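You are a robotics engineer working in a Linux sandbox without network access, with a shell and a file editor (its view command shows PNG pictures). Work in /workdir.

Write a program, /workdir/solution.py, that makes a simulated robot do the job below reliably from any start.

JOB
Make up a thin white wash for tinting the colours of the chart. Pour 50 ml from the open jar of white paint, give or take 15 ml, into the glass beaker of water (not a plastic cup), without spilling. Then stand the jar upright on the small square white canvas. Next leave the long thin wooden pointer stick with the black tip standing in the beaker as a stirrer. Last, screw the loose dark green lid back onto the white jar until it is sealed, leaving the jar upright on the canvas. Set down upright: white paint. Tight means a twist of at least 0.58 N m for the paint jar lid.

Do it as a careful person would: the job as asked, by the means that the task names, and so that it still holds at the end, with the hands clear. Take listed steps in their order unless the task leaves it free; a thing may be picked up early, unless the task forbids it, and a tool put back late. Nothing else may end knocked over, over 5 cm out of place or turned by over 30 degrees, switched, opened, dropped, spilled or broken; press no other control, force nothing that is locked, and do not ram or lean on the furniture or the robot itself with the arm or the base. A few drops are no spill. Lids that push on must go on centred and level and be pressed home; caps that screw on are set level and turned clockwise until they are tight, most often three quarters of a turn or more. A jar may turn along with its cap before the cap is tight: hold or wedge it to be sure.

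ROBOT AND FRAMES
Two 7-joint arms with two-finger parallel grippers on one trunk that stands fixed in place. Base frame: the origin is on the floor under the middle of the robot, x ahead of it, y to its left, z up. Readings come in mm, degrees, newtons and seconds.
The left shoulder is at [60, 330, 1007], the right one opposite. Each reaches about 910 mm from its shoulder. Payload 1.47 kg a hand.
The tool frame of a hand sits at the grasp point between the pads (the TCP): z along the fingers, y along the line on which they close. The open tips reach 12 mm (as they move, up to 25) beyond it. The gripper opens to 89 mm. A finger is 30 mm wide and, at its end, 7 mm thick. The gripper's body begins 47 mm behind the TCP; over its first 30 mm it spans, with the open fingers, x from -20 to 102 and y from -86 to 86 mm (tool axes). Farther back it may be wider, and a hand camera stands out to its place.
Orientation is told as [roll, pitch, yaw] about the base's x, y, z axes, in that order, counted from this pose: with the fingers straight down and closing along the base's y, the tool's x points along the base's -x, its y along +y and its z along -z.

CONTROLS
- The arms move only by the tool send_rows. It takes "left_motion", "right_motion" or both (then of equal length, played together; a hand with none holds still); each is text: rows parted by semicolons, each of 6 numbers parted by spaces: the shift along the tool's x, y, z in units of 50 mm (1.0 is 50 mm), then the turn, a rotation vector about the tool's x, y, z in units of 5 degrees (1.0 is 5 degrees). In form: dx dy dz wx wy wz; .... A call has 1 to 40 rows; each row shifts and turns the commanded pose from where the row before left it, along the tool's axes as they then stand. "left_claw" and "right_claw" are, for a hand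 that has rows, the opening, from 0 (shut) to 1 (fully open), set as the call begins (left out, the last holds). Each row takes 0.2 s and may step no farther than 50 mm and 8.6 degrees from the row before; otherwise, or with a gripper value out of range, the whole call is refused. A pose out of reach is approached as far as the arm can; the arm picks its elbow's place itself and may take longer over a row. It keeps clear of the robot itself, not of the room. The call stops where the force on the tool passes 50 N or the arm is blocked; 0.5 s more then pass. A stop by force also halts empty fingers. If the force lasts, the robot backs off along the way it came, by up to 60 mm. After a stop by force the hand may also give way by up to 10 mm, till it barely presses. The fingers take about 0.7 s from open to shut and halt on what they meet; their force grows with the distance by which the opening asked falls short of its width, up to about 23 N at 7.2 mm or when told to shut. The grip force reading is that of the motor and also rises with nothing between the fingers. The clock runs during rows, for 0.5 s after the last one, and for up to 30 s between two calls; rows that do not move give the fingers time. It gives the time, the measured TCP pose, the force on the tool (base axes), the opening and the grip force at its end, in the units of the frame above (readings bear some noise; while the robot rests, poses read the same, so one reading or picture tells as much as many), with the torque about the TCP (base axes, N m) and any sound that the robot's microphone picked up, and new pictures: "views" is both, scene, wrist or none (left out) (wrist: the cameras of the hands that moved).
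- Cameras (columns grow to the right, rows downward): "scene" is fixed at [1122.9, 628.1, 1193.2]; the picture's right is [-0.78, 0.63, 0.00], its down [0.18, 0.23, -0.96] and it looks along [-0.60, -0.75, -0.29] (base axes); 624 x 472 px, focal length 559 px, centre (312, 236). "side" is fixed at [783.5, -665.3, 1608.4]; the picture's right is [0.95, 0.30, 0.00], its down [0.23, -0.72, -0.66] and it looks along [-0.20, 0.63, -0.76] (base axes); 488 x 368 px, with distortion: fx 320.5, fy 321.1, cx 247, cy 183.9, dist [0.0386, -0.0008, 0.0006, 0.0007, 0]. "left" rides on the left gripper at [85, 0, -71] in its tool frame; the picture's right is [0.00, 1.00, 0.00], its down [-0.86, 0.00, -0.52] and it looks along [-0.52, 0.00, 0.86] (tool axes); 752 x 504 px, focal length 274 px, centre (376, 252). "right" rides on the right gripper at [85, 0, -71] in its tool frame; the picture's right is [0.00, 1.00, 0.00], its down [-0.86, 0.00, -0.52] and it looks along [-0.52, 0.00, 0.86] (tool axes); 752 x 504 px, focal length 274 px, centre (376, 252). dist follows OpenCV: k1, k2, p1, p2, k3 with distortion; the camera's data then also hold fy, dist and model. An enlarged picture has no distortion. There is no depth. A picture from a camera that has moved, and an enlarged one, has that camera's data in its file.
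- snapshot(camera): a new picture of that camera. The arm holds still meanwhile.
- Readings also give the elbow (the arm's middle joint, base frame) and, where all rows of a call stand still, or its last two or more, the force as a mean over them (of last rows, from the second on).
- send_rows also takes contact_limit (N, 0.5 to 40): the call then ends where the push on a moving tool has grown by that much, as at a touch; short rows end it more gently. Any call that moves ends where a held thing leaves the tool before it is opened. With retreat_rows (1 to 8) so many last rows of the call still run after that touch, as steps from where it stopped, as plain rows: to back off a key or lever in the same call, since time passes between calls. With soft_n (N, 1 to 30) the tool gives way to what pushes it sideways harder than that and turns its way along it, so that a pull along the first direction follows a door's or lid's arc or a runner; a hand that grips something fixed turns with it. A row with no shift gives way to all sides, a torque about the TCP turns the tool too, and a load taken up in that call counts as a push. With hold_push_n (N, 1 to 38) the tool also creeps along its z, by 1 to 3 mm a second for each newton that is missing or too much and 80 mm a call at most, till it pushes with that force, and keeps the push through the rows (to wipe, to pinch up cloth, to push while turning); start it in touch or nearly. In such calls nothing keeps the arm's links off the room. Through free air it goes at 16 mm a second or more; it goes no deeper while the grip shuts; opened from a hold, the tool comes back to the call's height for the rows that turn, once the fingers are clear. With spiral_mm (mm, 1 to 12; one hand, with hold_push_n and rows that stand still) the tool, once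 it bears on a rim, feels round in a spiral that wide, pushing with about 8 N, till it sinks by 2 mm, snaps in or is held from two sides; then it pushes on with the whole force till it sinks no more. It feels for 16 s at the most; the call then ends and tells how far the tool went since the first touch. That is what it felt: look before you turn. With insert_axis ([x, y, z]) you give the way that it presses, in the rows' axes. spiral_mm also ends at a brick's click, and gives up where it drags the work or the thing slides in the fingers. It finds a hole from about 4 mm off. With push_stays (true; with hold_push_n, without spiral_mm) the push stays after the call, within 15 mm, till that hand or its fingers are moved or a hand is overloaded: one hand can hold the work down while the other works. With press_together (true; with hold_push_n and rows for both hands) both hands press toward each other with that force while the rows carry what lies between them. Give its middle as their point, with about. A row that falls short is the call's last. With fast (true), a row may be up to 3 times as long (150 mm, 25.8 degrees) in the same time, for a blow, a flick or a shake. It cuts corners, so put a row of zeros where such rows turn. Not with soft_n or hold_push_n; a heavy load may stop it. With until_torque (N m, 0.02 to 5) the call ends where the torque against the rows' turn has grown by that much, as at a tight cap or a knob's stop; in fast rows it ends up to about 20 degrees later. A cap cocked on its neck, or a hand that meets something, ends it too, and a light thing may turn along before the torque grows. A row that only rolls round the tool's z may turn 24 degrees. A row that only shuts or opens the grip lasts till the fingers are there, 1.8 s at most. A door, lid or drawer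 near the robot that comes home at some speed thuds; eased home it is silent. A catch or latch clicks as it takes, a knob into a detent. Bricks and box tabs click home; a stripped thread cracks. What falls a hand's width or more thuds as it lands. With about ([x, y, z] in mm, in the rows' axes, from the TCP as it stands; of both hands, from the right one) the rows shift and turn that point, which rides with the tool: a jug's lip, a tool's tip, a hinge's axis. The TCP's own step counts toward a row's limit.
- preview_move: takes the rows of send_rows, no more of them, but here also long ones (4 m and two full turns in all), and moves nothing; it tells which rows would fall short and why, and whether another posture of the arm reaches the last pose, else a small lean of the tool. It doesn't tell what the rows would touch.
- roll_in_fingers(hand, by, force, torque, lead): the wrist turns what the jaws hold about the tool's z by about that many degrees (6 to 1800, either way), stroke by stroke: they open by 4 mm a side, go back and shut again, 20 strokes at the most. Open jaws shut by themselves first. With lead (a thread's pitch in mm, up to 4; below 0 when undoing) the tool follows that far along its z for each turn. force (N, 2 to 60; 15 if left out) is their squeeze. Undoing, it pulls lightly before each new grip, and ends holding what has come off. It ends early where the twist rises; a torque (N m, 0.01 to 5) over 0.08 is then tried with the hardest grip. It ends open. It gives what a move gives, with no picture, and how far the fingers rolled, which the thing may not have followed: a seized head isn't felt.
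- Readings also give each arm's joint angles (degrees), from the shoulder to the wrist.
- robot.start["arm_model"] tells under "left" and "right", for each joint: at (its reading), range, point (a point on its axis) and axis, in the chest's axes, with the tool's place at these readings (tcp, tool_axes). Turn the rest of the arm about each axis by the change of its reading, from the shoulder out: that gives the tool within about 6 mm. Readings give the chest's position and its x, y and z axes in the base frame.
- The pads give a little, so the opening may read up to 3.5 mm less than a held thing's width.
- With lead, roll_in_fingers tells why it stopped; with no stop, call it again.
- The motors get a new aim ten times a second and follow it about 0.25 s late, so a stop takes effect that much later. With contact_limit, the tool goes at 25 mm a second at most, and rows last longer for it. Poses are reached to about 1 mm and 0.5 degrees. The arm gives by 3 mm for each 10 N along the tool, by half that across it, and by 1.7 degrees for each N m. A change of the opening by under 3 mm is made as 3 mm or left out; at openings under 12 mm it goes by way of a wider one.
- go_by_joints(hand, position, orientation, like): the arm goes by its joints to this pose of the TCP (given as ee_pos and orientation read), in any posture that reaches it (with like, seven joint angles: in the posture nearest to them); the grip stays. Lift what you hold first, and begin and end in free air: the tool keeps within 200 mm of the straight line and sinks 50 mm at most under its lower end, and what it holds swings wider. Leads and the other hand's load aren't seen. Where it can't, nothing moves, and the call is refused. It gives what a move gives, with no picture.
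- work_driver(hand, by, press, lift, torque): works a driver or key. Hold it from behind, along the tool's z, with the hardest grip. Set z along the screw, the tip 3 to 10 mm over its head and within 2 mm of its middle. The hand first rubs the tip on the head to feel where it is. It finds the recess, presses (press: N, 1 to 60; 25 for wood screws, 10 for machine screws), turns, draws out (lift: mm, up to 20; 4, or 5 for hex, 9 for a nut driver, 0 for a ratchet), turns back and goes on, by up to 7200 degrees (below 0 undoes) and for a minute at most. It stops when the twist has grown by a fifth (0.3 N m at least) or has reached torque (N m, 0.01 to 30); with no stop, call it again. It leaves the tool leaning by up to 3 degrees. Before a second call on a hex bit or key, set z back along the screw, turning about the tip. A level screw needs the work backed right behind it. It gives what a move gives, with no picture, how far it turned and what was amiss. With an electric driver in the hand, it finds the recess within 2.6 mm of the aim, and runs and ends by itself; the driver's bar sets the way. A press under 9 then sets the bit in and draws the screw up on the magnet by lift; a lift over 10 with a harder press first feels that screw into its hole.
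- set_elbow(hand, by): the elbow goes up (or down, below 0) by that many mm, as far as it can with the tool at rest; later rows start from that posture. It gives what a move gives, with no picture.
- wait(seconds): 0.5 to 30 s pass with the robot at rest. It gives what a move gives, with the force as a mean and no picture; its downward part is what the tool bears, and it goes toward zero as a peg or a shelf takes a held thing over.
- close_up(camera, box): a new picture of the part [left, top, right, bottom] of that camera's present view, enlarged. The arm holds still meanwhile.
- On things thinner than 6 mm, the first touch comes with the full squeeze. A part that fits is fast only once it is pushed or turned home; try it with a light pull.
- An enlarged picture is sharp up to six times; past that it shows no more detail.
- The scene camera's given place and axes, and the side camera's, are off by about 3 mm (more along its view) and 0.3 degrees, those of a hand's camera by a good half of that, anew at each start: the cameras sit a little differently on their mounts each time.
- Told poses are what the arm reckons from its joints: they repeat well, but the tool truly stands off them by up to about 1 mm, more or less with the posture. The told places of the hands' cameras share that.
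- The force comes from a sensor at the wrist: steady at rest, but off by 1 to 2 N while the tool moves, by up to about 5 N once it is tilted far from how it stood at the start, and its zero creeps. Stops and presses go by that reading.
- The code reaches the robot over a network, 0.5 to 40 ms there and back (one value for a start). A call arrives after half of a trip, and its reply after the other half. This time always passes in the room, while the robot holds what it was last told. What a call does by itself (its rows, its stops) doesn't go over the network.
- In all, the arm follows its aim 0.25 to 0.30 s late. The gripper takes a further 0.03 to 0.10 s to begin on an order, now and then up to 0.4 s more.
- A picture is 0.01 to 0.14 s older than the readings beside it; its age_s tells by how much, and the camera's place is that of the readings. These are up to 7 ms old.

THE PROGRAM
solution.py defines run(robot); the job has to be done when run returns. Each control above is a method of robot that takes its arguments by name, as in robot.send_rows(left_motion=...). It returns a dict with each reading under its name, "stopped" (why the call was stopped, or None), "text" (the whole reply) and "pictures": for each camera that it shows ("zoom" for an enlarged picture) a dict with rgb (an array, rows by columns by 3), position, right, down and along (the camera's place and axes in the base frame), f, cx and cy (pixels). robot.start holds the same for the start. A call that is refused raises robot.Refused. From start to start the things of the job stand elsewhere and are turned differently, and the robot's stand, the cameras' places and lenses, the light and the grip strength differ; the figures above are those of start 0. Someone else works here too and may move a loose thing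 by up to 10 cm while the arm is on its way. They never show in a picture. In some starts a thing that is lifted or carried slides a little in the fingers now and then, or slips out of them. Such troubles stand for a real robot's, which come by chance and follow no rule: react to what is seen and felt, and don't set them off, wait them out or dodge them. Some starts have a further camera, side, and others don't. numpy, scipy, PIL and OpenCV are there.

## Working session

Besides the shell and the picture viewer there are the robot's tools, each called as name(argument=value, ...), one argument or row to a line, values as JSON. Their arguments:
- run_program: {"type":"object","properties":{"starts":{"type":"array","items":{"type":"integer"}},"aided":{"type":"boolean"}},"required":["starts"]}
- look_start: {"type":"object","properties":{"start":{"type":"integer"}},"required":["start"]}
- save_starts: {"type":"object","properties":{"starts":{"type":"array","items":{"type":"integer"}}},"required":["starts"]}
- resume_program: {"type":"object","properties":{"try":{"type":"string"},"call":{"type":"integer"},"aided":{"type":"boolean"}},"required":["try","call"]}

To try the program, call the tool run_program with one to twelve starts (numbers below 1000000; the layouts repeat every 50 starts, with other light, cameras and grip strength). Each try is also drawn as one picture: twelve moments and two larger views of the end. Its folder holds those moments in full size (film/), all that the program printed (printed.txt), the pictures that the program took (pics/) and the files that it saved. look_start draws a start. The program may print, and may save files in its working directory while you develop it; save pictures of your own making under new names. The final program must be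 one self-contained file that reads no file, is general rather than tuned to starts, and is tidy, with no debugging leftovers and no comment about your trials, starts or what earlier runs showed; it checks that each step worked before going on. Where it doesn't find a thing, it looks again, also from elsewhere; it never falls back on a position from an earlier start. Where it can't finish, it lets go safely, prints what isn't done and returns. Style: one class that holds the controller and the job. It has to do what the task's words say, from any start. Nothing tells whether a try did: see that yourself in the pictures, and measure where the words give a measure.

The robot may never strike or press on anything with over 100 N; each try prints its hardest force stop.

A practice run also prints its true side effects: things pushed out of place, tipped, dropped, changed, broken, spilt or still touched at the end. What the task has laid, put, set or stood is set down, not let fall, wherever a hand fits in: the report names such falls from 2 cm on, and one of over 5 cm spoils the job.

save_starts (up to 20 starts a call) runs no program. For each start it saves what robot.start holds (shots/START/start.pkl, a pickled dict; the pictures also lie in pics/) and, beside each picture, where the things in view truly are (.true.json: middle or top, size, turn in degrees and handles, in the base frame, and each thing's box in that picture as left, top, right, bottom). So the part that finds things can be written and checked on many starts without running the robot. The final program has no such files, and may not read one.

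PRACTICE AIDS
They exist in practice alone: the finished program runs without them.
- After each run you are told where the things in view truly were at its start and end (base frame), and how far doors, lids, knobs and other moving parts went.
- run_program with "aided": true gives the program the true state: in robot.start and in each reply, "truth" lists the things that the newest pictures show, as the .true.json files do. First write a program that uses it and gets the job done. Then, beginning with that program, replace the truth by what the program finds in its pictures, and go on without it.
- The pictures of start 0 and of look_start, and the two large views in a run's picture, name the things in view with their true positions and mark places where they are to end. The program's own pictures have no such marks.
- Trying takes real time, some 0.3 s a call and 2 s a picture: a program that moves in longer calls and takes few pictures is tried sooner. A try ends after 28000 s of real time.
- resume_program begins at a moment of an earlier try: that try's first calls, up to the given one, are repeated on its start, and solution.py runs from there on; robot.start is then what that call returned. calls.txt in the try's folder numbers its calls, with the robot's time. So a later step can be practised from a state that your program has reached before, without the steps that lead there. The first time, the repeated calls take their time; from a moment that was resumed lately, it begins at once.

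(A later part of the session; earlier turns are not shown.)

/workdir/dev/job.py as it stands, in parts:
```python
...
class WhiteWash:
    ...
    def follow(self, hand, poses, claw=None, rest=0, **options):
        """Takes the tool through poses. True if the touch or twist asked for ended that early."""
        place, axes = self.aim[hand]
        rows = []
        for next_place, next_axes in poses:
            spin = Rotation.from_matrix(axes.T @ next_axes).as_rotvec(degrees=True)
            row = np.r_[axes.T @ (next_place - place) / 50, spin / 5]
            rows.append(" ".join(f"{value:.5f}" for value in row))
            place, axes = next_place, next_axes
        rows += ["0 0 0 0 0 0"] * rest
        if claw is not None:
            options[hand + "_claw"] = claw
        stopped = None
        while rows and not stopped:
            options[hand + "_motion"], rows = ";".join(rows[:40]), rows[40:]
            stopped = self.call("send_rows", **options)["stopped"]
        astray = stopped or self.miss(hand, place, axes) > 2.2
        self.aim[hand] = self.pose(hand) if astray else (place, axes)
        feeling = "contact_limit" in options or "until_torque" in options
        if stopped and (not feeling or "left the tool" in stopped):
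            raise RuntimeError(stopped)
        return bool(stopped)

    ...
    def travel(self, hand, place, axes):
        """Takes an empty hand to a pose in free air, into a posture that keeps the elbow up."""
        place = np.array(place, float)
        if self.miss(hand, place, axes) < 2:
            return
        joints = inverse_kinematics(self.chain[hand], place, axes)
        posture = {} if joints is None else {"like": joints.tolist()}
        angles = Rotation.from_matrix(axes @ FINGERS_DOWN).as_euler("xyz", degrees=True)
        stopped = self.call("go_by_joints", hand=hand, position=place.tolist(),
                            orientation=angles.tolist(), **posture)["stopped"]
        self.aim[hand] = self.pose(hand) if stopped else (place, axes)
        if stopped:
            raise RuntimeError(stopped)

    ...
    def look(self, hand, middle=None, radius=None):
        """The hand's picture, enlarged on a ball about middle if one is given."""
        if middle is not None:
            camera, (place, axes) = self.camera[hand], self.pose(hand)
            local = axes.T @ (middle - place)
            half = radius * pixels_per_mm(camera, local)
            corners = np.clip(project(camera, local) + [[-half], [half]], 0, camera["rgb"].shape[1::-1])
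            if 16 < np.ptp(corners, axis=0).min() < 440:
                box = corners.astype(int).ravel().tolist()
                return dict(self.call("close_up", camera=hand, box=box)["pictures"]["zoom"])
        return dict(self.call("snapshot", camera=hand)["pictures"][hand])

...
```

run_program(
  starts=[263,222,223,224,225,226,227,228,229,230,231,232],
)

```text
start 263: the program ran to its end; ended at 364 s after 250 calls; force stops 0; side effects: none; picture: runs/029_start263/film.png
truly, at the start (base frame, mm): white paint jar middle [670.0, -100.0, 824.0], turned -90.0 degrees; brush water pot middle [772.0, 138.0, 809.0], turned -146.0 degrees; mini canvas middle [741.0, -391.0, 768.0], turned -87.0 degrees; pointer stick middle [606.0, 45.0, 765.0], turned 8.0 degrees; masking tape strip middle [486.0, -25.0, 761.0], turned -90.0 degrees; masking tape strip middle [511.0, -25.0, 761.0], turned -90.0 degrees; masking tape strip middle [536.0, -25.0, 761.0], turned -90.0 degrees; taped chart of green mixes middle [584.0, 141.0, 761.0], turned -90.0 degrees; masking tape strip middle [561.0, -25.0, 761.0], turned -90.0 degrees; masking tape strip middle [586.0, -25.0, 761.0], turned -90.0 degrees; masking tape strip middle [612.0, -25.0, 761.0], turned -90.0 degrees
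truly, at the end (base frame, mm): white paint jar middle [722.0, -370.0, 839.0], turned -129.0 degrees; brush water pot middle [772.0, 138.0, 809.0], turned -146.0 degrees; mini canvas middle [724.0, -372.0, 768.0], turned -86.0 degrees; pointer stick middle [813.0, 149.0, 880.0], turned -169.0 degrees; paint jar lid middle [722.0, -370.0, 894.0], turned 44.0 degrees; pencil middle [520.0, -430.0, 764.0], turned -84.0 degrees; eraser middle [565.0, -420.0, 766.0], turned -102.0 degrees; taped chart of green mixes middle [584.0, 141.0, 761.0], turned -90.0 degrees; masking tape strip middle [486.0, -25.0, 761.0], turned -90.0 degrees; masking tape strip middle [511.0, -25.0, 761.0], turned -90.0 degrees; masking tape strip middle [536.0, -25.0, 761.0], turned -90.0 degrees; long tape strip middle [654.0, 30.0, 762.0], turned -90.0 degrees; masking tape strip middle [561.0, -25.0, 761.0], turned -90.0 degrees; masking tape strip middle [586.0, -25.0, 761.0], turned -90.0 degrees; masking tape strip middle [612.0, -25.0, 761.0], turned -90.0 degrees; taped chart of red mixes middle [758.0, 142.0, 761.0], turned -90.0 degrees
truly, parts that move: ochre tube lid turns from 0 (shut) to 150 (open) degrees: -0 at the start, -0 to -0 on the way, -0 at the end; magenta tube lid turns from 0 (shut) to 150 (open) degrees: 0 at the start, 0 to 0 on the way, 0 at the end; lemon tube lid turns from 0 (shut) to 150 (open) degrees: -0 at the start, -0 to -0 on the way, -0 at the end; paint scale tare button slides from 0 (shut) to 2 (open) mm: -0 at the start, -0 to -0 on the way, -0 at the end
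stand_jar: stopped in row 10 (right hand): the held thing left the tool; the commanded pose is now the measured one
Done: about 49 ml poured, the stirrer stands, and the lid took 0.76 N m after 261 degrees.

start 222: the program ran to its end; ended at 301 s after 205 calls; force stops 0; side effects: none; picture: runs/029_start222/film.png
truly, at the start (base frame, mm): white paint jar middle [720.0, -50.0, 824.0], turned -90.0 degrees; brush water pot middle [834.0, 322.0, 809.0], turned 134.0 degrees; mini canvas middle [704.0, -314.0, 768.0], turned -101.0 degrees; pointer stick middle [656.0, 94.0, 765.0], turned 8.0 degrees; paint jar lid middle [590.0, -150.0, 771.0], turned -90.0 degrees; masking tape strip middle [536.0, 25.0, 761.0], turned -90.0 degrees; masking tape strip middle [561.0, 25.0, 761.0], turned -90.0 degrees; masking tape strip middle [586.0, 25.0, 761.0], turned -90.0 degrees; masking tape strip middle [611.0, 25.0, 761.0], turned -90.0 degrees
truly, at the end (base frame, mm): white paint jar middle [707.0, -317.0, 839.0], turned -130.0 degrees; brush water pot middle [834.0, 322.0, 809.0], turned 134.0 degrees; mini canvas middle [704.0, -314.0, 768.0], turned -101.0 degrees; pointer stick middle [875.0, 335.0, 880.0], turned -164.0 degrees; paint jar lid middle [707.0, -317.0, 894.0], turned 51.0 degrees; pencil middle [570.0, -380.0, 764.0], turned -84.0 degrees; eraser middle [615.0, -370.0, 766.0], turned -102.0 degrees; taped chart of green mixes middle [634.0, 191.0, 761.0], turned -90.0 degrees; masking tape strip middle [536.0, 25.0, 761.0], turned -90.0 degrees; masking tape strip middle [561.0, 25.0, 761.0], turned -90.0 degrees; masking tape strip middle [586.0, 25.0, 761.0], turned -90.0 degrees; masking tape strip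 middle [611.0, 25.0, 761.0], turned -90.0 degrees; masking tape strip middle [636.0, 25.0, 761.0], turned -90.0 degrees; long tape strip middle [704.0, 80.0, 761.0], turned -90.0 degrees; masking tape strip middle [662.0, 25.0, 761.0], turned -90.0 degrees; masking tape strip middle [687.0, 25.0, 761.0], turned -90.0 degrees
truly, parts that move: lemon tube lid turns from 0 (shut) to 150 (open) degrees: -0 at the start, -0 to -0 on the way, -0 at the end; ochre tube lid turns from 0 (shut) to 150 (open) degrees: -0 at the start, -0 to -0 on the way, -0 at the end; magenta tube lid turns from 0 (shut) to 150 (open) degrees: 0 at the start, 0 to 0 on the way, 0 at the end; paint scale tare button slides from 0 (shut) to 2 (open) mm: -0 at the start, -0 to -0 on the way, -0 at the end
Done: about 49 ml poured, the stirrer stands, and the lid took 0.86 N m after 263 degrees.

start 223: the program ran to its end; ended at 269 s after 190 calls; force stops 0; side effects: none; picture: runs/029_start223/film.png
truly, at the start (base frame, mm): white paint jar middle [670.0, -50.0, 824.0], turned -90.0 degrees; brush water pot middle [733.0, 230.0, 809.0], turned 41.0 degrees; mini canvas middle [647.0, -162.0, 768.0], turned -82.0 degrees; pointer stick middle [606.0, 94.0, 765.0], turned 8.0 degrees; paint jar lid middle [540.0, -150.0, 771.0], turned -90.0 degrees; masking tape strip middle [486.0, 25.0, 761.0], turned -90.0 degrees; masking tape strip middle [511.0, 25.0, 761.0], turned -90.0 degrees; masking tape strip middle [536.0, 25.0, 761.0], turned -90.0 degrees; masking tape strip middle [561.0, 25.0, 761.0], turned -90.0 degrees; taped chart of green mixes middle [584.0, 191.0, 761.0], turned -90.0 degrees
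truly, at the end (base frame, mm): white paint jar middle [645.0, -161.0, 839.0], turned -130.0 degrees; brush water pot middle [733.0, 230.0, 809.0], turned 41.0 degrees; mini canvas middle [647.0, -162.0, 768.0], turned -82.0 degrees; pointer stick middle [777.0, 239.0, 880.0], turned -169.0 degrees; paint jar lid middle [645.0, -161.0, 894.0], turned 1.0 degrees; pencil middle [520.0, -380.0, 764.0], turned -84.0 degrees; eraser middle [565.0, -370.0, 766.0], turned -102.0 degrees; taped chart of green mixes middle [584.0, 191.0, 761.0], turned -90.0 degrees; masking tape strip middle [486.0, 25.0, 761.0], turned -90.0 degrees; masking tape strip middle [511.0, 25.0, 761.0], turned -90.0 degrees; masking tape strip middle [536.0, 25.0, 761.0], turned -90.0 degrees; masking tape strip middle [561.0, 25.0, 761.0], turned -90.0 degrees; long tape strip middle [654.0, 80.0, 761.0], turned -90.0 degrees; masking tape strip middle [586.0, 25.0, 761.0], turned -90.0 degrees; masking tape strip middle [612.0, 25.0, 761.0], turned -90.0 degrees; masking tape strip middle [637.0, 25.0, 761.0], turned -90.0 degrees
truly, parts that move: ochre tube lid turns from 0 (shut) to 150 (open) degrees: -0 at the start, -0 to -0 on the way, -0 at the end; lemon tube lid turns from 0 (shut) to 150 (open) degrees: -0 at the start, -0 to -0 on the way, -0 at the end; magenta tube lid turns from 0 (shut) to 150 (open) degrees: 0 at the start, 0 to 0 on the way, 0 at the end
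Done: about 57 ml poured, the stirrer stands, and the lid took 0.82 N m after 265 degrees.

start 224: the program ran to its end; ended at 248 s after 225 calls; force stops 0; side effects: none; picture: runs/029_start224/film.png
truly, at the start (base frame, mm): white paint jar middle [670.0, -50.0, 824.0], turned -90.0 degrees; brush water pot middle [755.0, 229.0, 809.0], turned -54.0 degrees; mini canvas middle [748.0, -329.0, 768.0], turned 117.0 degrees; pointer stick middle [606.0, 94.0, 765.0], turned 8.0 degrees; paint jar lid middle [540.0, -150.0, 771.0], turned -90.0 degrees; masking tape strip middle [486.0, 25.0, 761.0], turned -90.0 degrees; masking tape strip middle [511.0, 25.0, 761.0], turned -90.0 degrees; pencil middle [520.0, -380.0, 764.0], turned -84.0 degrees; taped chart of green mixes middle [584.0, 191.0, 761.0], turned -90.0 degrees; masking tape strip middle [536.0, 25.0, 761.0], turned -90.0 degrees
truly, at the end (base frame, mm): white paint jar middle [671.0, -44.0, 828.0], turned -90.0 degrees; brush water pot middle [755.0, 229.0, 809.0], turned -54.0 degrees; mini canvas middle [718.0, -310.0, 768.0], turned 117.0 degrees; pointer stick middle [606.0, 94.0, 765.0], turned 8.0 degrees; pencil middle [520.0, -380.0, 764.0], turned -84.0 degrees; eraser middle [565.0, -370.0, 766.0], turned -102.0 degrees; taped chart of green mixes middle [584.0, 191.0, 761.0], turned -90.0 degrees; paint jar lid middle [540.0, -150.0, 771.0], turned -90.0 degrees; masking tape strip middle [486.0, 25.0, 761.0], turned -90.0 degrees; masking tape strip middle [511.0, 25.0, 761.0], turned -90.0 degrees; masking tape strip middle [536.0, 25.0, 761.0], turned -90.0 degrees; masking tape strip middle [561.0, 25.0, 761.0], turned -90.0 degrees; long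 tape strip middle [654.0, 80.0, 761.0], turned -90.0 degrees; masking tape strip middle [586.0, 25.0, 761.0], turned -90.0 degrees; masking tape strip middle [612.0, 25.0, 761.0], turned -90.0 degrees; masking tape strip middle [637.0, 25.0, 761.0], turned -90.0 degrees
truly, parts that move: ochre tube lid turns from 0 (shut) to 150 (open) degrees: -0 at the start, -0 to -0 on the way, -0 at the end; lemon tube lid turns from 0 (shut) to 150 (open) degrees: -0 at the start, -0 to -0 on the way, -0 at the end; magenta tube lid turns from 0 (shut) to 150 (open) degrees: 0 at the start, 0 to 0 on the way, 0 at the end; paint scale tare button slides from 0 (shut) to 2 (open) mm: -0 at the start, -0 to -0 on the way, -0 at the end
pour_paint: stopped in row 8 (left hand): the held thing left the tool; the commanded pose is now the measured one
stand_jar: the jar is not where it should be
stand_jar: the jar is not where it should be
stand_jar: the jar is not where it should be
stand_jar: the jar is not where it should be
stand_jar: the jar is not where it should be
Not done: stand the jar on the canvas; stand the stick in the beaker; screw the lid on; leave the canvas, with the jar on it, in its place

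start 225: the program ran to its end; ended at 315 s after 215 calls; force stops 0; side effects: none; picture: runs/029_start225/film.png
truly, at the start (base frame, mm): white paint jar middle [620.0, -100.0, 824.0], turned -90.0 degrees; brush water pot middle [709.0, 132.0, 809.0], turned 172.0 degrees; mini canvas middle [660.0, -352.0, 768.0], turned 132.0 degrees; pointer stick middle [556.0, 45.0, 765.0], turned 8.0 degrees; masking tape strip middle [436.0, -25.0, 761.0], turned -90.0 degrees; masking tape strip middle [461.0, -25.0, 761.0], turned -90.0 degrees; masking tape strip middle [486.0, -25.0, 761.0], turned -90.0 degrees; taped chart of green mixes middle [534.0, 141.0, 761.0], turned -90.0 degrees; masking tape strip middle [511.0, -25.0, 761.0], turned -90.0 degrees; masking tape strip middle [536.0, -25.0, 761.0], turned -90.0 degrees; paint jar lid middle [490.0, -200.0, 771.0], turned -90.0 degrees; masking tape strip middle [562.0, -25.0, 761.0], turned -90.0 degrees; long tape strip middle [604.0, 30.0, 761.0], turned -90.0 degrees; masking tape strip middle [587.0, -25.0, 761.0], turned -90.0 degrees; long tape strip middle [604.0, -19.0, 761.0], turned -90.0 degrees; masking tape strip middle [612.0, -25.0, 761.0], turned -90.0 degrees
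truly, at the end (base frame, mm): white paint jar middle [667.0, -355.0, 839.0], turned -127.0 degrees; brush water pot middle [709.0, 132.0, 809.0], turned 173.0 degrees; mini canvas middle [660.0, -352.0, 768.0], turned 132.0 degrees; pointer stick middle [753.0, 127.0, 879.0], turned 177.0 degrees; paint jar lid middle [667.0, -355.0, 894.0], turned 45.0 degrees; pencil middle [470.0, -430.0, 764.0], turned -84.0 degrees; eraser middle [515.0, -420.0, 766.0], turned -102.0 degrees; taped chart of green mixes middle [534.0, 141.0, 761.0], turned -90.0 degrees; long tape strip middle [604.0, 30.0, 761.0], turned -90.0 degrees; taped chart of red mixes middle [708.0, 142.0, 761.0], turned -90.0 degrees; masking tape strip middle [461.0, -25.0, 761.0], turned -90.0 degrees; masking tape strip middle [486.0, -25.0, 761.0], turned -90.0 degrees; masking tape strip middle [436.0, -25.0, 761.0], turned -90.0 degrees; masking tape strip middle [511.0, -25.0, 761.0], turned -90.0 degrees; masking tape strip middle [536.0, -25.0, 761.0], turned -90.0 degrees; masking tape strip middle [562.0, -25.0, 761.0], turned -90.0 degrees
truly, parts that move: ochre tube lid turns from 0 (shut) to 150 (open) degrees: -0 at the start, -0 to -0 on the way, -0 at the end; magenta tube lid turns from 0 (shut) to 150 (open) degrees: 0 at the start, 0 to 0 on the way, 0 at the end; lemon tube lid turns from 0 (shut) to 150 (open) degrees: -0 at the start, -0 to -0 on the way, -0 at the end; paint scale tare button slides from 0 (shut) to 2 (open) mm: -0 at the start, -0 to -0 on the way, -0 at the end
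close_jar: the lid is not where it should be
Done: about 58 ml poured, the stirrer stands, and the lid took 0.80 N m after 261 degrees.

start 226: the program ran to its end; ended at 267 s after 183 calls; force stops 0; side effects: none; picture: runs/029_start226/film.png
truly, at the start (base frame, mm): white paint jar middle [620.0, 0.0, 824.0], turned -90.0 degrees; brush water pot middle [738.0, 238.0, 809.0], turned -20.0 degrees; mini canvas middle [658.0, -270.0, 768.0], turned -151.0 degrees; pointer stick middle [556.0, 145.0, 765.0], turned 8.0 degrees; masking tape strip middle [436.0, 75.0, 761.0], turned -90.0 degrees; masking tape strip middle [461.0, 75.0, 761.0], turned -90.0 degrees; masking tape strip middle [486.0, 75.0, 761.0], turned -90.0 degrees; masking tape strip middle [511.0, 75.0, 761.0], turned -90.0 degrees; masking tape strip middle [536.0, 75.0, 761.0], turned -90.0 degrees; paint jar lid middle [490.0, -100.0, 771.0], turned -90.0 degrees; taped chart of green mixes middle [534.0, 241.0, 761.0], turned -90.0 degrees; masking tape strip middle [562.0, 75.0, 761.0], turned -90.0 degrees; masking tape strip middle [587.0, 75.0, 761.0], turned -90.0 degrees; long tape strip middle [604.0, 130.0, 761.0], turned -90.0 degrees; long tape strip middle [604.0, 81.0, 761.0], turned -90.0 degrees; masking tape strip middle [612.0, 75.0, 761.0], turned -90.0 degrees
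truly, at the end (base frame, mm): white paint jar middle [656.0, -271.0, 839.0], turned -132.0 degrees; brush water pot middle [738.0, 238.0, 809.0], turned -21.0 degrees; mini canvas middle [658.0, -270.0, 768.0], turned -151.0 degrees; pointer stick middle [783.0, 243.0, 880.0], turned -171.0 degrees; paint jar lid middle [656.0, -271.0, 894.0], turned 43.0 degrees; pencil middle [470.0, -330.0, 764.0], turned -84.0 degrees; eraser middle [515.0, -320.0, 766.0], turned -102.0 degrees; taped chart of green mixes middle [534.0, 241.0, 761.0], turned -90.0 degrees; masking tape strip middle [461.0, 75.0, 761.0], turned -90.0 degrees; masking tape strip middle [486.0, 75.0, 761.0], turned -90.0 degrees; long tape strip middle [604.0, 130.0, 761.0], turned -90.0 degrees; masking tape strip middle [436.0, 75.0, 761.0], turned -90.0 degrees; masking tape strip middle [511.0, 75.0, 761.0], turned -90.0 degrees; masking tape strip middle [536.0, 75.0, 761.0], turned -90.0 degrees; masking tape strip middle [562.0, 75.0, 761.0], turned -90.0 degrees; masking tape strip middle [587.0, 75.0, 761.0], turned -90.0 degrees
truly, parts that move: ochre tube lid turns from 0 (shut) to 150 (open) degrees: -0 at the start, -0 to -0 on the way, -0 at the end; magenta tube lid turns from 0 (shut) to 150 (open) degrees: 0 at the start, 0 to 0 on the way, 0 at the end; lemon tube lid turns from 0 (shut) to 150 (open) degrees: -0 at the start, -0 to -0 on the way, -0 at the end; paint scale tare button slides from 0 (shut) to 2 (open) mm: -0 at the start, -0 to -0 on the way, -0 at the end; pouring medium pump slides from 0 (shut) to 13 (open) mm: -0 at the start, -0 to -0 on the way, -0 at the end
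Done: about 54 ml poured, the stirrer stands, and the lid took 0.76 N m after 265 degrees.

start 227: the program ran to its end; ended at 306 s after 204 calls; force stops 0; side effects: none; picture: runs/029_start227/film.png
truly, at the start (base frame, mm): white paint jar middle [720.0, -50.0, 824.0], turned -90.0 degrees; brush water pot middle [810.0, 245.0, 809.0], turned -122.0 degrees; mini canvas middle [715.0, -325.0, 768.0], turned 26.0 degrees; pointer stick middle [656.0, 94.0, 765.0], turned 8.0 degrees; paint jar lid middle [590.0, -150.0, 771.0], turned -90.0 degrees; masking tape strip middle [536.0, 25.0, 761.0], turned -90.0 degrees
truly, at the end (base frame, mm): white paint jar middle [710.0, -321.0, 839.0], turned -129.0 degrees; brush water pot middle [810.0, 245.0, 809.0], turned -122.0 degrees; mini canvas middle [715.0, -325.0, 768.0], turned 26.0 degrees; pointer stick middle [851.0, 254.0, 881.0], turned -169.0 degrees; paint jar lid middle [710.0, -321.0, 894.0], turned 55.0 degrees; pencil middle [570.0, -380.0, 764.0], turned -84.0 degrees; eraser middle [615.0, -370.0, 766.0], turned -102.0 degrees; taped chart of green mixes middle [634.0, 191.0, 761.0], turned -90.0 degrees; masking tape strip middle [536.0, 25.0, 761.0], turned -90.0 degrees; masking tape strip middle [561.0, 25.0, 761.0], turned -90.0 degrees; masking tape strip middle [586.0, 25.0, 761.0], turned -90.0 degrees; masking tape strip middle [611.0, 25.0, 761.0], turned -90.0 degrees; masking tape strip middle [636.0, 25.0, 761.0], turned -90.0 degrees; long tape strip middle [704.0, 80.0, 761.0], turned -90.0 degrees; masking tape strip middle [662.0, 25.0, 761.0], turned -90.0 degrees; masking tape strip middle [687.0, 25.0, 761.0], turned -90.0 degrees
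truly, parts that move: ochre tube lid turns from 0 (shut) to 150 (open) degrees: -0 at the start, -0 to -0 on the way, -0 at the end; lemon tube lid turns from 0 (shut) to 150 (open) degrees: -0 at the start, -0 to -0 on the way, -0 at the end; magenta tube lid turns from 0 (shut) to 150 (open) degrees: 0 at the start, 0 to 0 on the way, 0 at the end; paint scale tare button slides from 0 (shut) to 2 (open) mm: -0 at the start, -0 to -0 on the way, -0 at the end
Done: about 53 ml poured, the stirrer stands, and the lid took 0.77 N m after 261 degrees.

start 228: the program ran to its end; ended at 297 s after 204 calls; force stops 0; side effects: none; picture: runs/029_start228/film.png
truly, at the start (base frame, mm): white paint jar middle [670.0, -50.0, 824.0], turned -90.0 degrees; brush water pot middle [745.0, 201.0, 809.0], turned 22.0 degrees; mini canvas middle [725.0, -311.0, 768.0], turned -85.0 degrees; pointer stick middle [606.0, 94.0, 765.0], turned 8.0 degrees; masking tape strip middle [486.0, 25.0, 761.0], turned -90.0 degrees; masking tape strip middle [511.0, 25.0, 761.0], turned -90.0 degrees; masking tape strip middle [536.0, 25.0, 761.0], turned -90.0 degrees; paint jar lid middle [540.0, -150.0, 771.0], turned -90.0 degrees; masking tape strip middle [561.0, 25.0, 761.0], turned -90.0 degrees; taped chart of green mixes middle [584.0, 191.0, 761.0], turned -90.0 degrees; masking tape strip middle [586.0, 25.0, 761.0], turned -90.0 degrees; masking tape strip middle [612.0, 25.0, 761.0], turned -90.0 degrees
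truly, at the end (base frame, mm): white paint jar middle [729.0, -317.0, 839.0], turned -113.0 degrees; brush water pot middle [745.0, 201.0, 809.0], turned 22.0 degrees; mini canvas middle [725.0, -311.0, 768.0], turned -85.0 degrees; pointer stick middle [788.0, 216.0, 881.0], turned -165.0 degrees; pencil middle [520.0, -380.0, 764.0], turned -84.0 degrees; paint jar lid middle [729.0, -317.0, 894.0], turned 52.0 degrees; eraser middle [565.0, -370.0, 766.0], turned -102.0 degrees; taped chart of green mixes middle [584.0, 191.0, 761.0], turned -90.0 degrees; masking tape strip middle [486.0, 25.0, 761.0], turned -90.0 degrees; masking tape strip middle [511.0, 25.0, 761.0], turned -90.0 degrees; masking tape strip middle [536.0, 25.0, 761.0], turned -90.0 degrees; masking tape strip middle [561.0, 25.0, 761.0], turned -90.0 degrees; long tape strip middle [654.0, 80.0, 761.0], turned -90.0 degrees; masking tape strip middle [586.0, 25.0, 761.0], turned -90.0 degrees; masking tape strip middle [612.0, 25.0, 761.0], turned -90.0 degrees; masking tape strip middle [637.0, 25.0, 761.0], turned -90.0 degrees
truly, parts that move: ochre tube lid turns from 0 (shut) to 150 (open) degrees: -0 at the start, -0 to -0 on the way, -0 at the end; magenta tube lid turns from 0 (shut) to 150 (open) degrees: 0 at the start, 0 to 0 on the way, 0 at the end; lemon tube lid turns from 0 (shut) to 150 (open) degrees: -0 at the start, -0 to -0 on the way, -0 at the end; paint scale tare button slides from 0 (shut) to 2 (open) mm: -0 at the start, -0 to -0 on the way, -0 at the end; pouring medium pump slides from 0 (shut) to 13 (open) mm: -0 at the start, -0 to -0 on the way, -0 at the end
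Done: about 46 ml poured, the stirrer stands, and the lid took 0.84 N m after 251 degrees.

start 229: the program ran to its end; ended at 334 s after 232 calls; force stops 0; side effects: none; picture: runs/029_start229/film.png
truly, at the start (base frame, mm): white paint jar middle [720.0, -100.0, 824.0], turned -90.0 degrees; brush water pot middle [841.0, 172.0, 809.0], turned 88.0 degrees; mini canvas middle [704.0, -351.0, 768.0], turned -176.0 degrees; pointer stick middle [656.0, 44.0, 765.0], turned 8.0 degrees; paint jar lid middle [590.0, -200.0, 771.0], turned -90.0 degrees; masking tape strip middle [536.0, -25.0, 761.0], turned -90.0 degrees; pencil middle [570.0, -430.0, 764.0], turned -84.0 degrees; masking tape strip middle [561.0, -25.0, 761.0], turned -90.0 degrees; eraser middle [615.0, -420.0, 766.0], turned -102.0 degrees; masking tape strip middle [586.0, -25.0, 761.0], turned -90.0 degrees
truly, at the end (base frame, mm): white paint jar middle [690.0, -335.0, 839.0], turned -128.0 degrees; brush water pot middle [841.0, 172.0, 809.0], turned 88.0 degrees; mini canvas middle [690.0, -337.0, 768.0], turned -177.0 degrees; pointer stick middle [883.0, 183.0, 881.0], turned -168.0 degrees; paint jar lid middle [690.0, -335.0, 894.0], turned 55.0 degrees; pencil middle [570.0, -430.0, 764.0], turned -84.0 degrees; eraser middle [615.0, -420.0, 766.0], turned -102.0 degrees; taped chart of green mixes middle [634.0, 141.0, 761.0], turned -90.0 degrees; masking tape strip middle [536.0, -25.0, 761.0], turned -90.0 degrees; masking tape strip middle [561.0, -25.0, 761.0], turned -90.0 degrees; masking tape strip middle [586.0, -25.0, 761.0], turned -90.0 degrees; masking tape strip middle [611.0, -25.0, 761.0], turned -90.0 degrees
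truly, parts that move: ochre tube lid turns from 0 (shut) to 150 (open) degrees: -0 at the start, -0 to -0 on the way, -0 at the end; lemon tube lid turns from 0 (shut) to 150 (open) degrees: -0 at the start, -0 to -0 on the way, -0 at the end; magenta tube lid turns from 0 (shut) to 150 (open) degrees: 0 at the start, 0 to 0 on the way, 0 at the end; paint scale tare button slides from 0 (shut) to 2 (open) mm: -0 at the start, -0 to -0 on the way, -0 at the end
Done: about 47 ml poured, the stirrer stands, and the lid took 0.76 N m after 260 degrees.

start 230: the program ran to its end; ended at 312 s after 209 calls; force stops 0; side effects: none; picture: runs/029_start230/film.png
truly, at the start (base frame, mm): white paint jar middle [620.0, -50.0, 824.0], turned -90.0 degrees; brush water pot middle [678.0, 321.0, 809.0], turned 24.0 degrees; mini canvas middle [692.0, -285.0, 768.0], turned -150.0 degrees; pointer stick middle [556.0, 95.0, 765.0], turned 8.0 degrees; paint jar lid middle [490.0, -150.0, 771.0], turned -90.0 degrees; taped chart of green mixes middle [534.0, 191.0, 761.0], turned -90.0 degrees; masking tape strip middle [436.0, 25.0, 761.0], turned -90.0 degrees; masking tape strip middle [461.0, 25.0, 761.0], turned -90.0 degrees; masking tape strip middle [486.0, 25.0, 761.0], turned -90.0 degrees; masking tape strip middle [511.0, 25.0, 761.0], turned -90.0 degrees; masking tape strip middle [536.0, 25.0, 761.0], turned -90.0 degrees; long tape strip middle [604.0, 80.0, 761.0], turned -90.0 degrees; masking tape strip middle [562.0, 25.0, 761.0], turned -90.0 degrees; masking tape strip middle [587.0, 25.0, 761.0], turned -90.0 degrees; long tape strip middle [604.0, 31.0, 761.0], turned -90.0 degrees
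truly, at the end (base frame, mm): white paint jar middle [690.0, -288.0, 839.0], turned -136.0 degrees; brush water pot middle [678.0, 321.0, 809.0], turned 24.0 degrees; mini canvas middle [692.0, -285.0, 768.0], turned -150.0 degrees; pointer stick middle [719.0, 341.0, 880.0], turned -155.0 degrees; paint jar lid middle [690.0, -288.0, 894.0], turned 26.0 degrees; pencil middle [470.0, -380.0, 764.0], turned -84.0 degrees; eraser middle [515.0, -370.0, 766.0], turned -102.0 degrees; taped chart of green mixes middle [534.0, 191.0, 761.0], turned -90.0 degrees; long tape strip middle [604.0, 80.0, 761.0], turned -90.0 degrees; masking tape strip middle [461.0, 25.0, 761.0], turned -90.0 degrees; masking tape strip middle [486.0, 25.0, 761.0], turned -90.0 degrees; masking tape strip middle [436.0, 25.0, 761.0], turned -90.0 degrees; masking tape strip middle [511.0, 25.0, 761.0], turned -90.0 degrees; masking tape strip middle [536.0, 25.0, 761.0], turned -90.0 degrees; masking tape strip middle [562.0, 25.0, 761.0], turned -90.0 degrees; taped chart of red mixes middle [708.0, 192.0, 761.0], turned -90.0 degrees
truly, parts that move: lemon tube lid turns from 0 (shut) to 150 (open) degrees: -0 at the start, -0 to -0 on the way, -0 at the end; ochre tube lid turns from 0 (shut) to 150 (open) degrees: -0 at the start, -0 to -0 on the way, -0 at the end; magenta tube lid turns from 0 (shut) to 150 (open) degrees: 0 at the start, 0 to 0 on the way, 0 at the end; paint scale tare button slides from 0 (shut) to 2 (open) mm: -0 at the start, -0 to -0 on the way, -0 at the end; pouring medium pump slides from 0 (shut) to 13 (open) mm: -0 at the start, -0 to -0 on the way, -0 at the end
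Done: about 55 ml poured, the stirrer stands, and the lid took 0.95 N m after 268 degrees.

start 231: the program ran to its end; ended at 304 s after 208 calls; force stops 0; side effects: none; picture: runs/029_start231/film.png
truly, at the start (base frame, mm): white paint jar middle [620.0, -50.0, 824.0], turned -90.0 degrees; brush water pot middle [722.0, 301.0, 809.0], turned -35.0 degrees; mini canvas middle [619.0, -330.0, 768.0], turned 158.0 degrees; pointer stick middle [556.0, 95.0, 765.0], turned 8.0 degrees; masking tape strip middle [436.0, 25.0, 761.0], turned -90.0 degrees; masking tape strip middle [461.0, 25.0, 761.0], turned -90.0 degrees; taped chart of green mixes middle [534.0, 191.0, 761.0], turned -90.0 degrees; masking tape strip middle [486.0, 25.0, 761.0], turned -90.0 degrees; masking tape strip middle [511.0, 25.0, 761.0], turned -90.0 degrees; masking tape strip middle [536.0, 25.0, 761.0], turned -90.0 degrees; paint jar lid middle [490.0, -150.0, 771.0], turned -90.0 degrees; masking tape strip middle [562.0, 25.0, 761.0], turned -90.0 degrees; long tape strip middle [604.0, 80.0, 761.0], turned -90.0 degrees
truly, at the end (base frame, mm): white paint jar middle [622.0, -333.0, 839.0], turned -141.0 degrees; brush water pot middle [722.0, 301.0, 809.0], turned -35.0 degrees; mini canvas middle [619.0, -330.0, 768.0], turned 158.0 degrees; pointer stick middle [762.0, 318.0, 880.0], turned -155.0 degrees; paint jar lid middle [622.0, -333.0, 894.0], turned 35.0 degrees; pencil middle [470.0, -380.0, 764.0], turned -84.0 degrees; eraser middle [515.0, -370.0, 766.0], turned -102.0 degrees; taped chart of green mixes middle [534.0, 191.0, 761.0], turned -90.0 degrees; long tape strip middle [604.0, 80.0, 761.0], turned -90.0 degrees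; masking tape strip middle [461.0, 25.0, 761.0], turned -90.0 degrees; masking tape strip middle [486.0, 25.0, 761.0], turned -90.0 degrees; masking tape strip middle [436.0, 25.0, 761.0], turned -90.0 degrees; masking tape strip middle [511.0, 25.0, 761.0], turned -90.0 degrees; masking tape strip middle [536.0, 25.0, 761.0], turned -90.0 degrees; masking tape strip middle [562.0, 25.0, 761.0], turned -90.0 degrees; taped chart of red mixes middle [708.0, 192.0, 761.0], turned -90.0 degrees
truly, parts that move: lemon tube lid turns from 0 (shut) to 150 (open) degrees: -0 at the start, -0 to -0 on the way, -0 at the end; ochre tube lid turns from 0 (shut) to 150 (open) degrees: -0 at the start, -0 to -0 on the way, -0 at the end; magenta tube lid turns from 0 (shut) to 150 (open) degrees: 0 at the start, 0 to 0 on the way, 0 at the end; paint scale tare button slides from 0 (shut) to 2 (open) mm: -0 at the start, -0 to -0 on the way, -0 at the end
Done: about 49 ml poured, the stirrer stands, and the lid took 0.87 N m after 272 degrees.

start 232: the program ran to its end; ended at 308 s after 212 calls; force stops 0; side effects: none; picture: runs/029_start232/film.png
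truly, at the start (base frame, mm): white paint jar middle [620.0, -50.0, 824.0], turned -90.0 degrees; brush water pot middle [681.0, 405.0, 809.0], turned 31.0 degrees; mini canvas middle [735.0, -304.0, 768.0], turned -146.0 degrees; pointer stick middle [556.0, 95.0, 765.0], turned 8.0 degrees; paint jar lid middle [490.0, -150.0, 771.0], turned -90.0 degrees; masking tape strip middle [436.0, 25.0, 761.0], turned -90.0 degrees; masking tape strip middle [461.0, 25.0, 761.0], turned -90.0 degrees; masking tape strip middle [486.0, 25.0, 761.0], turned -90.0 degrees; masking tape strip middle [511.0, 25.0, 761.0], turned -90.0 degrees; masking tape strip middle [536.0, 25.0, 761.0], turned -90.0 degrees; taped chart of green mixes middle [534.0, 191.0, 761.0], turned -90.0 degrees; masking tape strip middle [562.0, 25.0, 761.0], turned -90.0 degrees
truly, at the end (base frame, mm): white paint jar middle [734.0, -307.0, 839.0], turned -145.0 degrees; brush water pot middle [681.0, 405.0, 809.0], turned 31.0 degrees; mini canvas middle [735.0, -304.0, 768.0], turned -146.0 degrees; pointer stick middle [717.0, 430.0, 880.0], turned -147.0 degrees; pencil middle [470.0, -380.0, 764.0], turned -84.0 degrees; eraser middle [515.0, -370.0, 766.0], turned -102.0 degrees; taped chart of green mixes middle [534.0, 191.0, 761.0], turned -90.0 degrees; paint jar lid middle [734.0, -307.0, 894.0], turned 15.0 degrees; long tape strip middle [604.0, 80.0, 761.0], turned -90.0 degrees; masking tape strip middle [461.0, 25.0, 761.0], turned -90.0 degrees; masking tape strip middle [486.0, 25.0, 761.0], turned -90.0 degrees; masking tape strip middle [436.0, 25.0, 761.0], turned -90.0 degrees; masking tape strip middle [511.0, 25.0, 761.0], turned -90.0 degrees; masking tape strip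 middle [536.0, 25.0, 761.0], turned -90.0 degrees; masking tape strip middle [562.0, 25.0, 761.0], turned -90.0 degrees; taped chart of red mixes middle [708.0, 192.0, 761.0], turned -90.0 degrees
truly, parts that move: lemon tube lid turns from 0 (shut) to 150 (open) degrees: -0 at the start, -0 to -0 on the way, -0 at the end; ochre tube lid turns from 0 (shut) to 150 (open) degrees: -0 at the start, -0 to -0 on the way, -0 at the end; magenta tube lid turns from 0 (shut) to 150 (open) degrees: 0 at the start, 0 to 0 on the way, 0 at the end; paint scale tare button slides from 0 (shut) to 2 (open) mm: -0 at the start, -0 to -0 on the way, -0 at the end; pouring medium pump slides from 0 (shut) to 13 (open) mm: -0 at the start, -0 to -0 on the way, -0 at the end; black tube lid turns from 0 (shut) to 150 (open) degrees: -0 at the start, -0 to -0 on the way, -0 at the end
Done: about 48 ml poured, the stirrer stands, and the lid took 0.79 N m after 279 degrees.
```

```bash
cd /workdir; ls runs/029_start224/pics | grep png | tr '\n' ' '; echo; grep -n "" runs/029_start224/calls.txt | awk '{printf "%s ", $0} END {print ""}' | sed 's/[0-9]*://g; s/send_rows/r/g; s/go_by_joints/g/g; s/close_up/c/g; s/snapshot/p/g; s/ s / /g'
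```

```text
000_left.png 000_right.png 000_scene.png 000_side.png 006_zoom.png 007_zoom.png 008_zoom.png 009_zoom.png 012_zoom.png 014_zoom.png 018_left.png 029_zoom.png 030_zoom.png 031_zoom.png 032_zoom.png 034_zoom.png 037_zoom.png 040_left.png 046_left.png 050_zoom.png 052_left.png 055_left.png 057_zoom.png 061_zoom.png 062_left.png 064_zoom.png 065_left.png 067_zoom.png 068_left.png 071_zoom.png 072_left.png 074_zoom.png 075_left.png 077_zoom.png 078_left.png 080_zoom.png 081_left.png 084_zoom.png 085_left.png 087_zoom.png 088_left.png 090_zoom.png 091_left.png 093_zoom.png 094_left.png 097_zoom.png 099_left.png 102_zoom.png 108_zoom.png 109_zoom.png 111_zoom.png 123_zoom.png 124_zoom.png 136_zoom.png 137_zoom.png 138_right.png 139_zoom.png 141_zoom.png 142_zoom.png 146_zoom.png 148_zoom.png 155_zoom.png 156_zoom.png 158_zoom.png 159_zoom.png 160_right.png 161_zoom.png 164_zoom.png 165_zoom.png 166_right.png 167_zoom.png 170_zoom.png 173_zoom.png 179_zoom.png 180_zoom.png 182_zoom.png 183_zoom.png 185_right.png 186_zoom.png 188_zoom.png 189_zoom.png 192_zoom.png 195_zoom.png 201_zoom.png 202_zoom.png 204_zoom.png 205_zoom.png 206_right.png 207_zoom.png 210_zoom.png 211_zoom.png 212_right.png 213_zoom.png 215_zoom.png 216_zoom.png 217_left.png 218_zoom.png 221_zoom.png 222_zoom.png 224_left.png 225_zoom.png 228_zoom.png 235_zoom.png 236_zoom.png 238_zoom.png 239_zoom.png 240_right.png 241_zoom.png 243_zoom.png 244_zoom.png 248_zoom.png 250_zoom.png 
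1 0.8 r 2 4.9 g 3 5.7 r 4 9.1 g 5 9.1 c 6 9.4 c 7 9.7 c 8 10.3 c 9 13.3 g 10 13.3 c 11 15.4 r 12 15.4 c 13 16.6 r 14 18.4 r 15 18.4 p 16 19.7 wait 17 21.4 r 18 23.7 r 19 24.4 r 20 25.8 r 21 27.1 r 22 28.5 r 23 31.3 g 24 31.3 c 25 31.5 c 26 31.7 c 27 32.2 c 28 35.3 g 29 35.3 c 30 37.2 r 31 37.2 c 32 38.3 r 33 40.0 r 34 40.1 p 35 41.4 wait 36 43.1 r 37 45.6 r 38 46.7 wait 39 46.7 p 40 50.9 r 41 53.2 g 42 53.2 c 43 55.4 r 44 55.4 p 45 57.4 r 46 57.4 p 47 58.3 r 48 58.3 c 49 61.5 r 50 62.6 r 51 62.6 c 52 62.9 p 53 64.3 r 54 64.3 c 55 64.6 p 56 66.0 r 57 66.0 c 58 66.3 p 59 67.7 r 60 67.7 c 61 68.0 p 62 69.3 r 63 69.4 c 64 69.7 p 65 71.0 r 66 71.0 c 67 71.2 p 68 72.5 r 69 72.5 c 70 72.7 p 71 74.0 r 72 74.0 c 73 74.1 p 74 75.4 r 75 75.4 c 76 75.7 p 77 77.0 r 78 77.0 c 79 77.1 p 80 78.4 r 81 78.4 c 82 78.6 p 83 79.7 r 84 79.7 c 85 81.8 r 86 81.8 p 87 86.5 r 88 86.5 c 89 87.5 r 90 89.1 r 91 90.8 r 92 93.3 g 93 93.3 c 94 93.5 c 95 95.7 g 96 95.7 c 97 97.6 r 98 99.7 r 99 102.0 r 100 102.9 r 101 103.7 r 102 104.8 r 103 106.2 r 104 107.8 r 105 109.6 g 106 109.6 c 107 109.8 c 108 111.7 r 109 115.7 r 110 116.4 r 111 125.2 r 112 126.2 r 113 127.7 r 114 129.3 r 115 132.1 g 116 132.1 c 117 132.8 c 118 133.3 p 119 134.7 c 120 137.1 g 121 137.1 c 122 137.7 c 123 139.9 g 124 142.2 g 125 142.2 c 126 144.0 r 127 144.0 c 128 145.3 r 129 146.1 r 130 147.6 r 131 149.2 r 132 151.7 g 133 151.8 c 134 151.9 c 135 152.8 r 136 152.8 c 137 153.5 c 138 154.0 p 139 155.3 c 140 157.5 g 141 157.5 c 142 158.1 c 143 158.5 p 144 159.9 c 145 162.2 g 146 164.6 g 147 164.6 c 148 166.6 r 149 166.6 c 150 167.8 r 151 168.6 r 152 170.2 r 153 171.7 r 154 174.3 g 155 174.3 c 156 174.5 c 157 175.3 r 158 175.3 c 159 175.8 c 160 176.1 p 161 177.2 c 162 179.3 g 163 179.4 c 164 180.0 c 165 182.2 g 166 184.6 g 167 184.6 c 168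 186.6 r 169 186.6 c 170 187.9 r 171 188.6 r 172 190.2 r 173 191.7 r 174 194.3 g 175 194.3 c 176 194.5 c 177 195.4 r 178 195.4 c 179 196.0 c 180 196.3 p 181 197.5 c 182 199.9 g 183 199.9 c 184 200.6 c 185 201.1 p 186 202.5 c 187 204.7 g 188 204.7 c 189 205.4 c 190 205.9 p 191 207.3 c 192 209.9 g 193 209.9 c 194 210.4 c 195 212.4 g 196 212.4 p 197 213.8 c 198 216.5 g 199 218.8 g 200 218.8 c 201 220.7 r 202 221.5 r 203 223.1 r 204 224.4 r 205 226.8 g 206 226.8 c 207 227.0 c 208 227.9 r 209 227.9 c 210 228.7 c 211 229.2 p 212 230.6 c 213 233.0 g 214 233.0 c 215 233.7 c 216 235.9 g 217 238.2 g 218 238.2 c 219 240.2 r 220 240.2 c 221 241.4 r 222 242.2 r 223 243.8 r 224 245.3 r 225 248.0 g 
```

View /workdir/runs/029_start224/film.png

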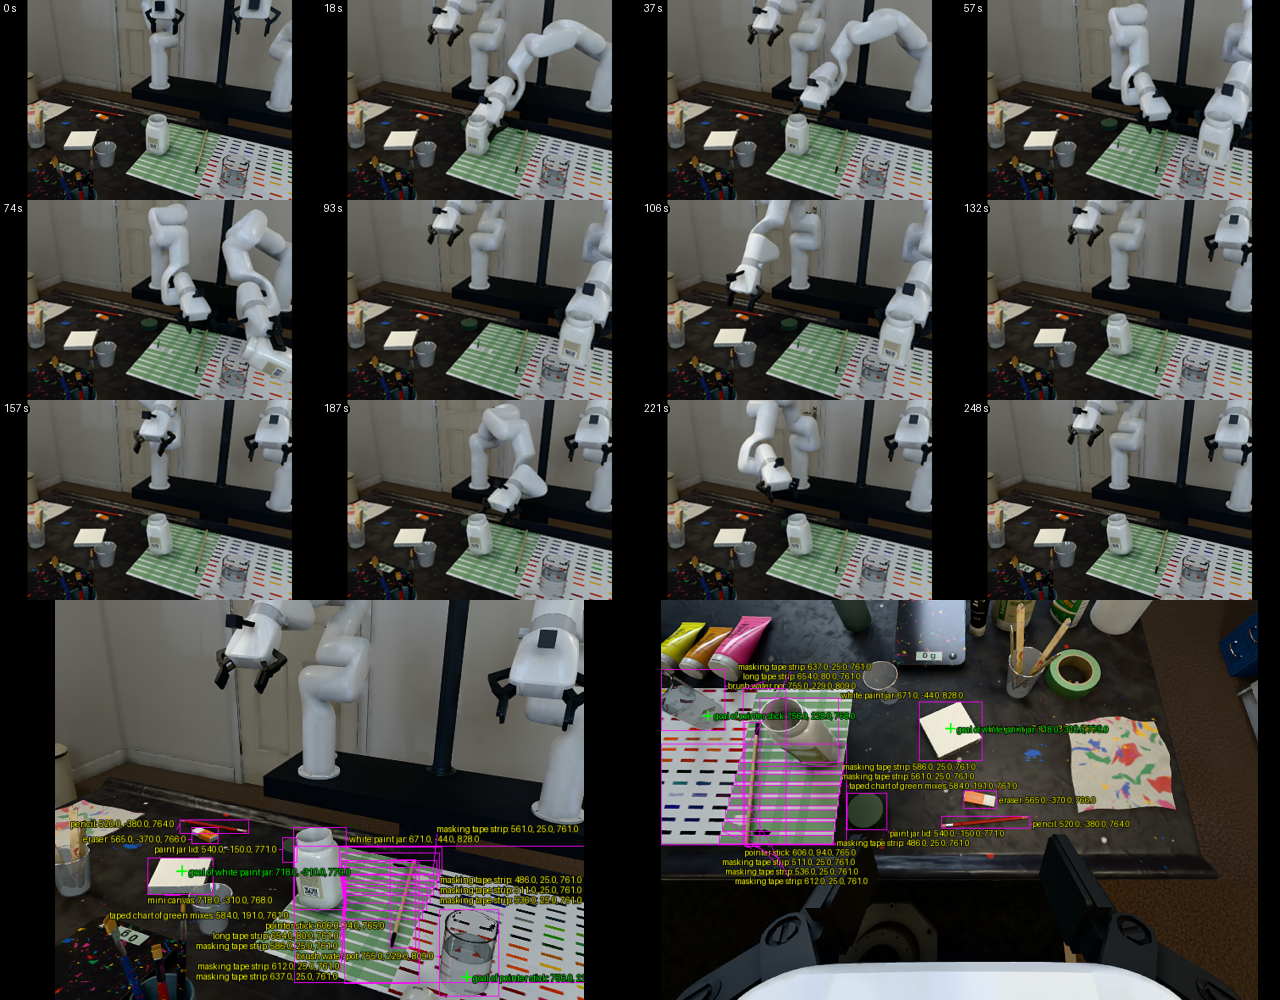

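```bash
cd /workdir; python3 - <<'E'
import cv2,glob,numpy as np
d='runs/029_start224/'
fs=sorted(glob.glob(d+'film/*.png')); print(fs, cv2.imread(fs[0]).shape)
ims=[cv2.resize(cv2.imread(fs[i])[250:400,220:420],None,fx=2.4,fy=2.4,interpolation=cv2.INTER_CUBIC) for i in (0,5,7)]
r2=[cv2.resize(cv2.imread(d+'pics/'+n+'.png'),(480,360)) for n in ('137_zoom','146_zoom','148_zoom')]
r3=[cv2.resize(cv2.imread(d+'pics/'+n+'.png'),(480,360)) for n in ('037_zoom','046_left','108_zoom')]
cv2.imwrite('v/a.png',np.vstack([np.hstack(ims),np.hstack(r2),np.hstack(r3)]))
E
```

```text
['runs/029_start224/film/00_0s.png', 'runs/029_start224/film/01_18s.png', 'runs/029_start224/film/02_37s.png', 'runs/029_start224/film/03_57s.png', 'runs/029_start224/film/04_74s.png', 'runs/029_start224/film/05_93s.png', 'runs/029_start224/film/06_106s.png', 'runs/029_start224/film/07_132s.png', 'runs/029_start224/film/08_157s.png', 'runs/029_start224/film/09_187s.png', 'runs/029_start224/film/10_221s.png', 'runs/029_start224/film/11_248s.png'] (400, 640, 3)
```

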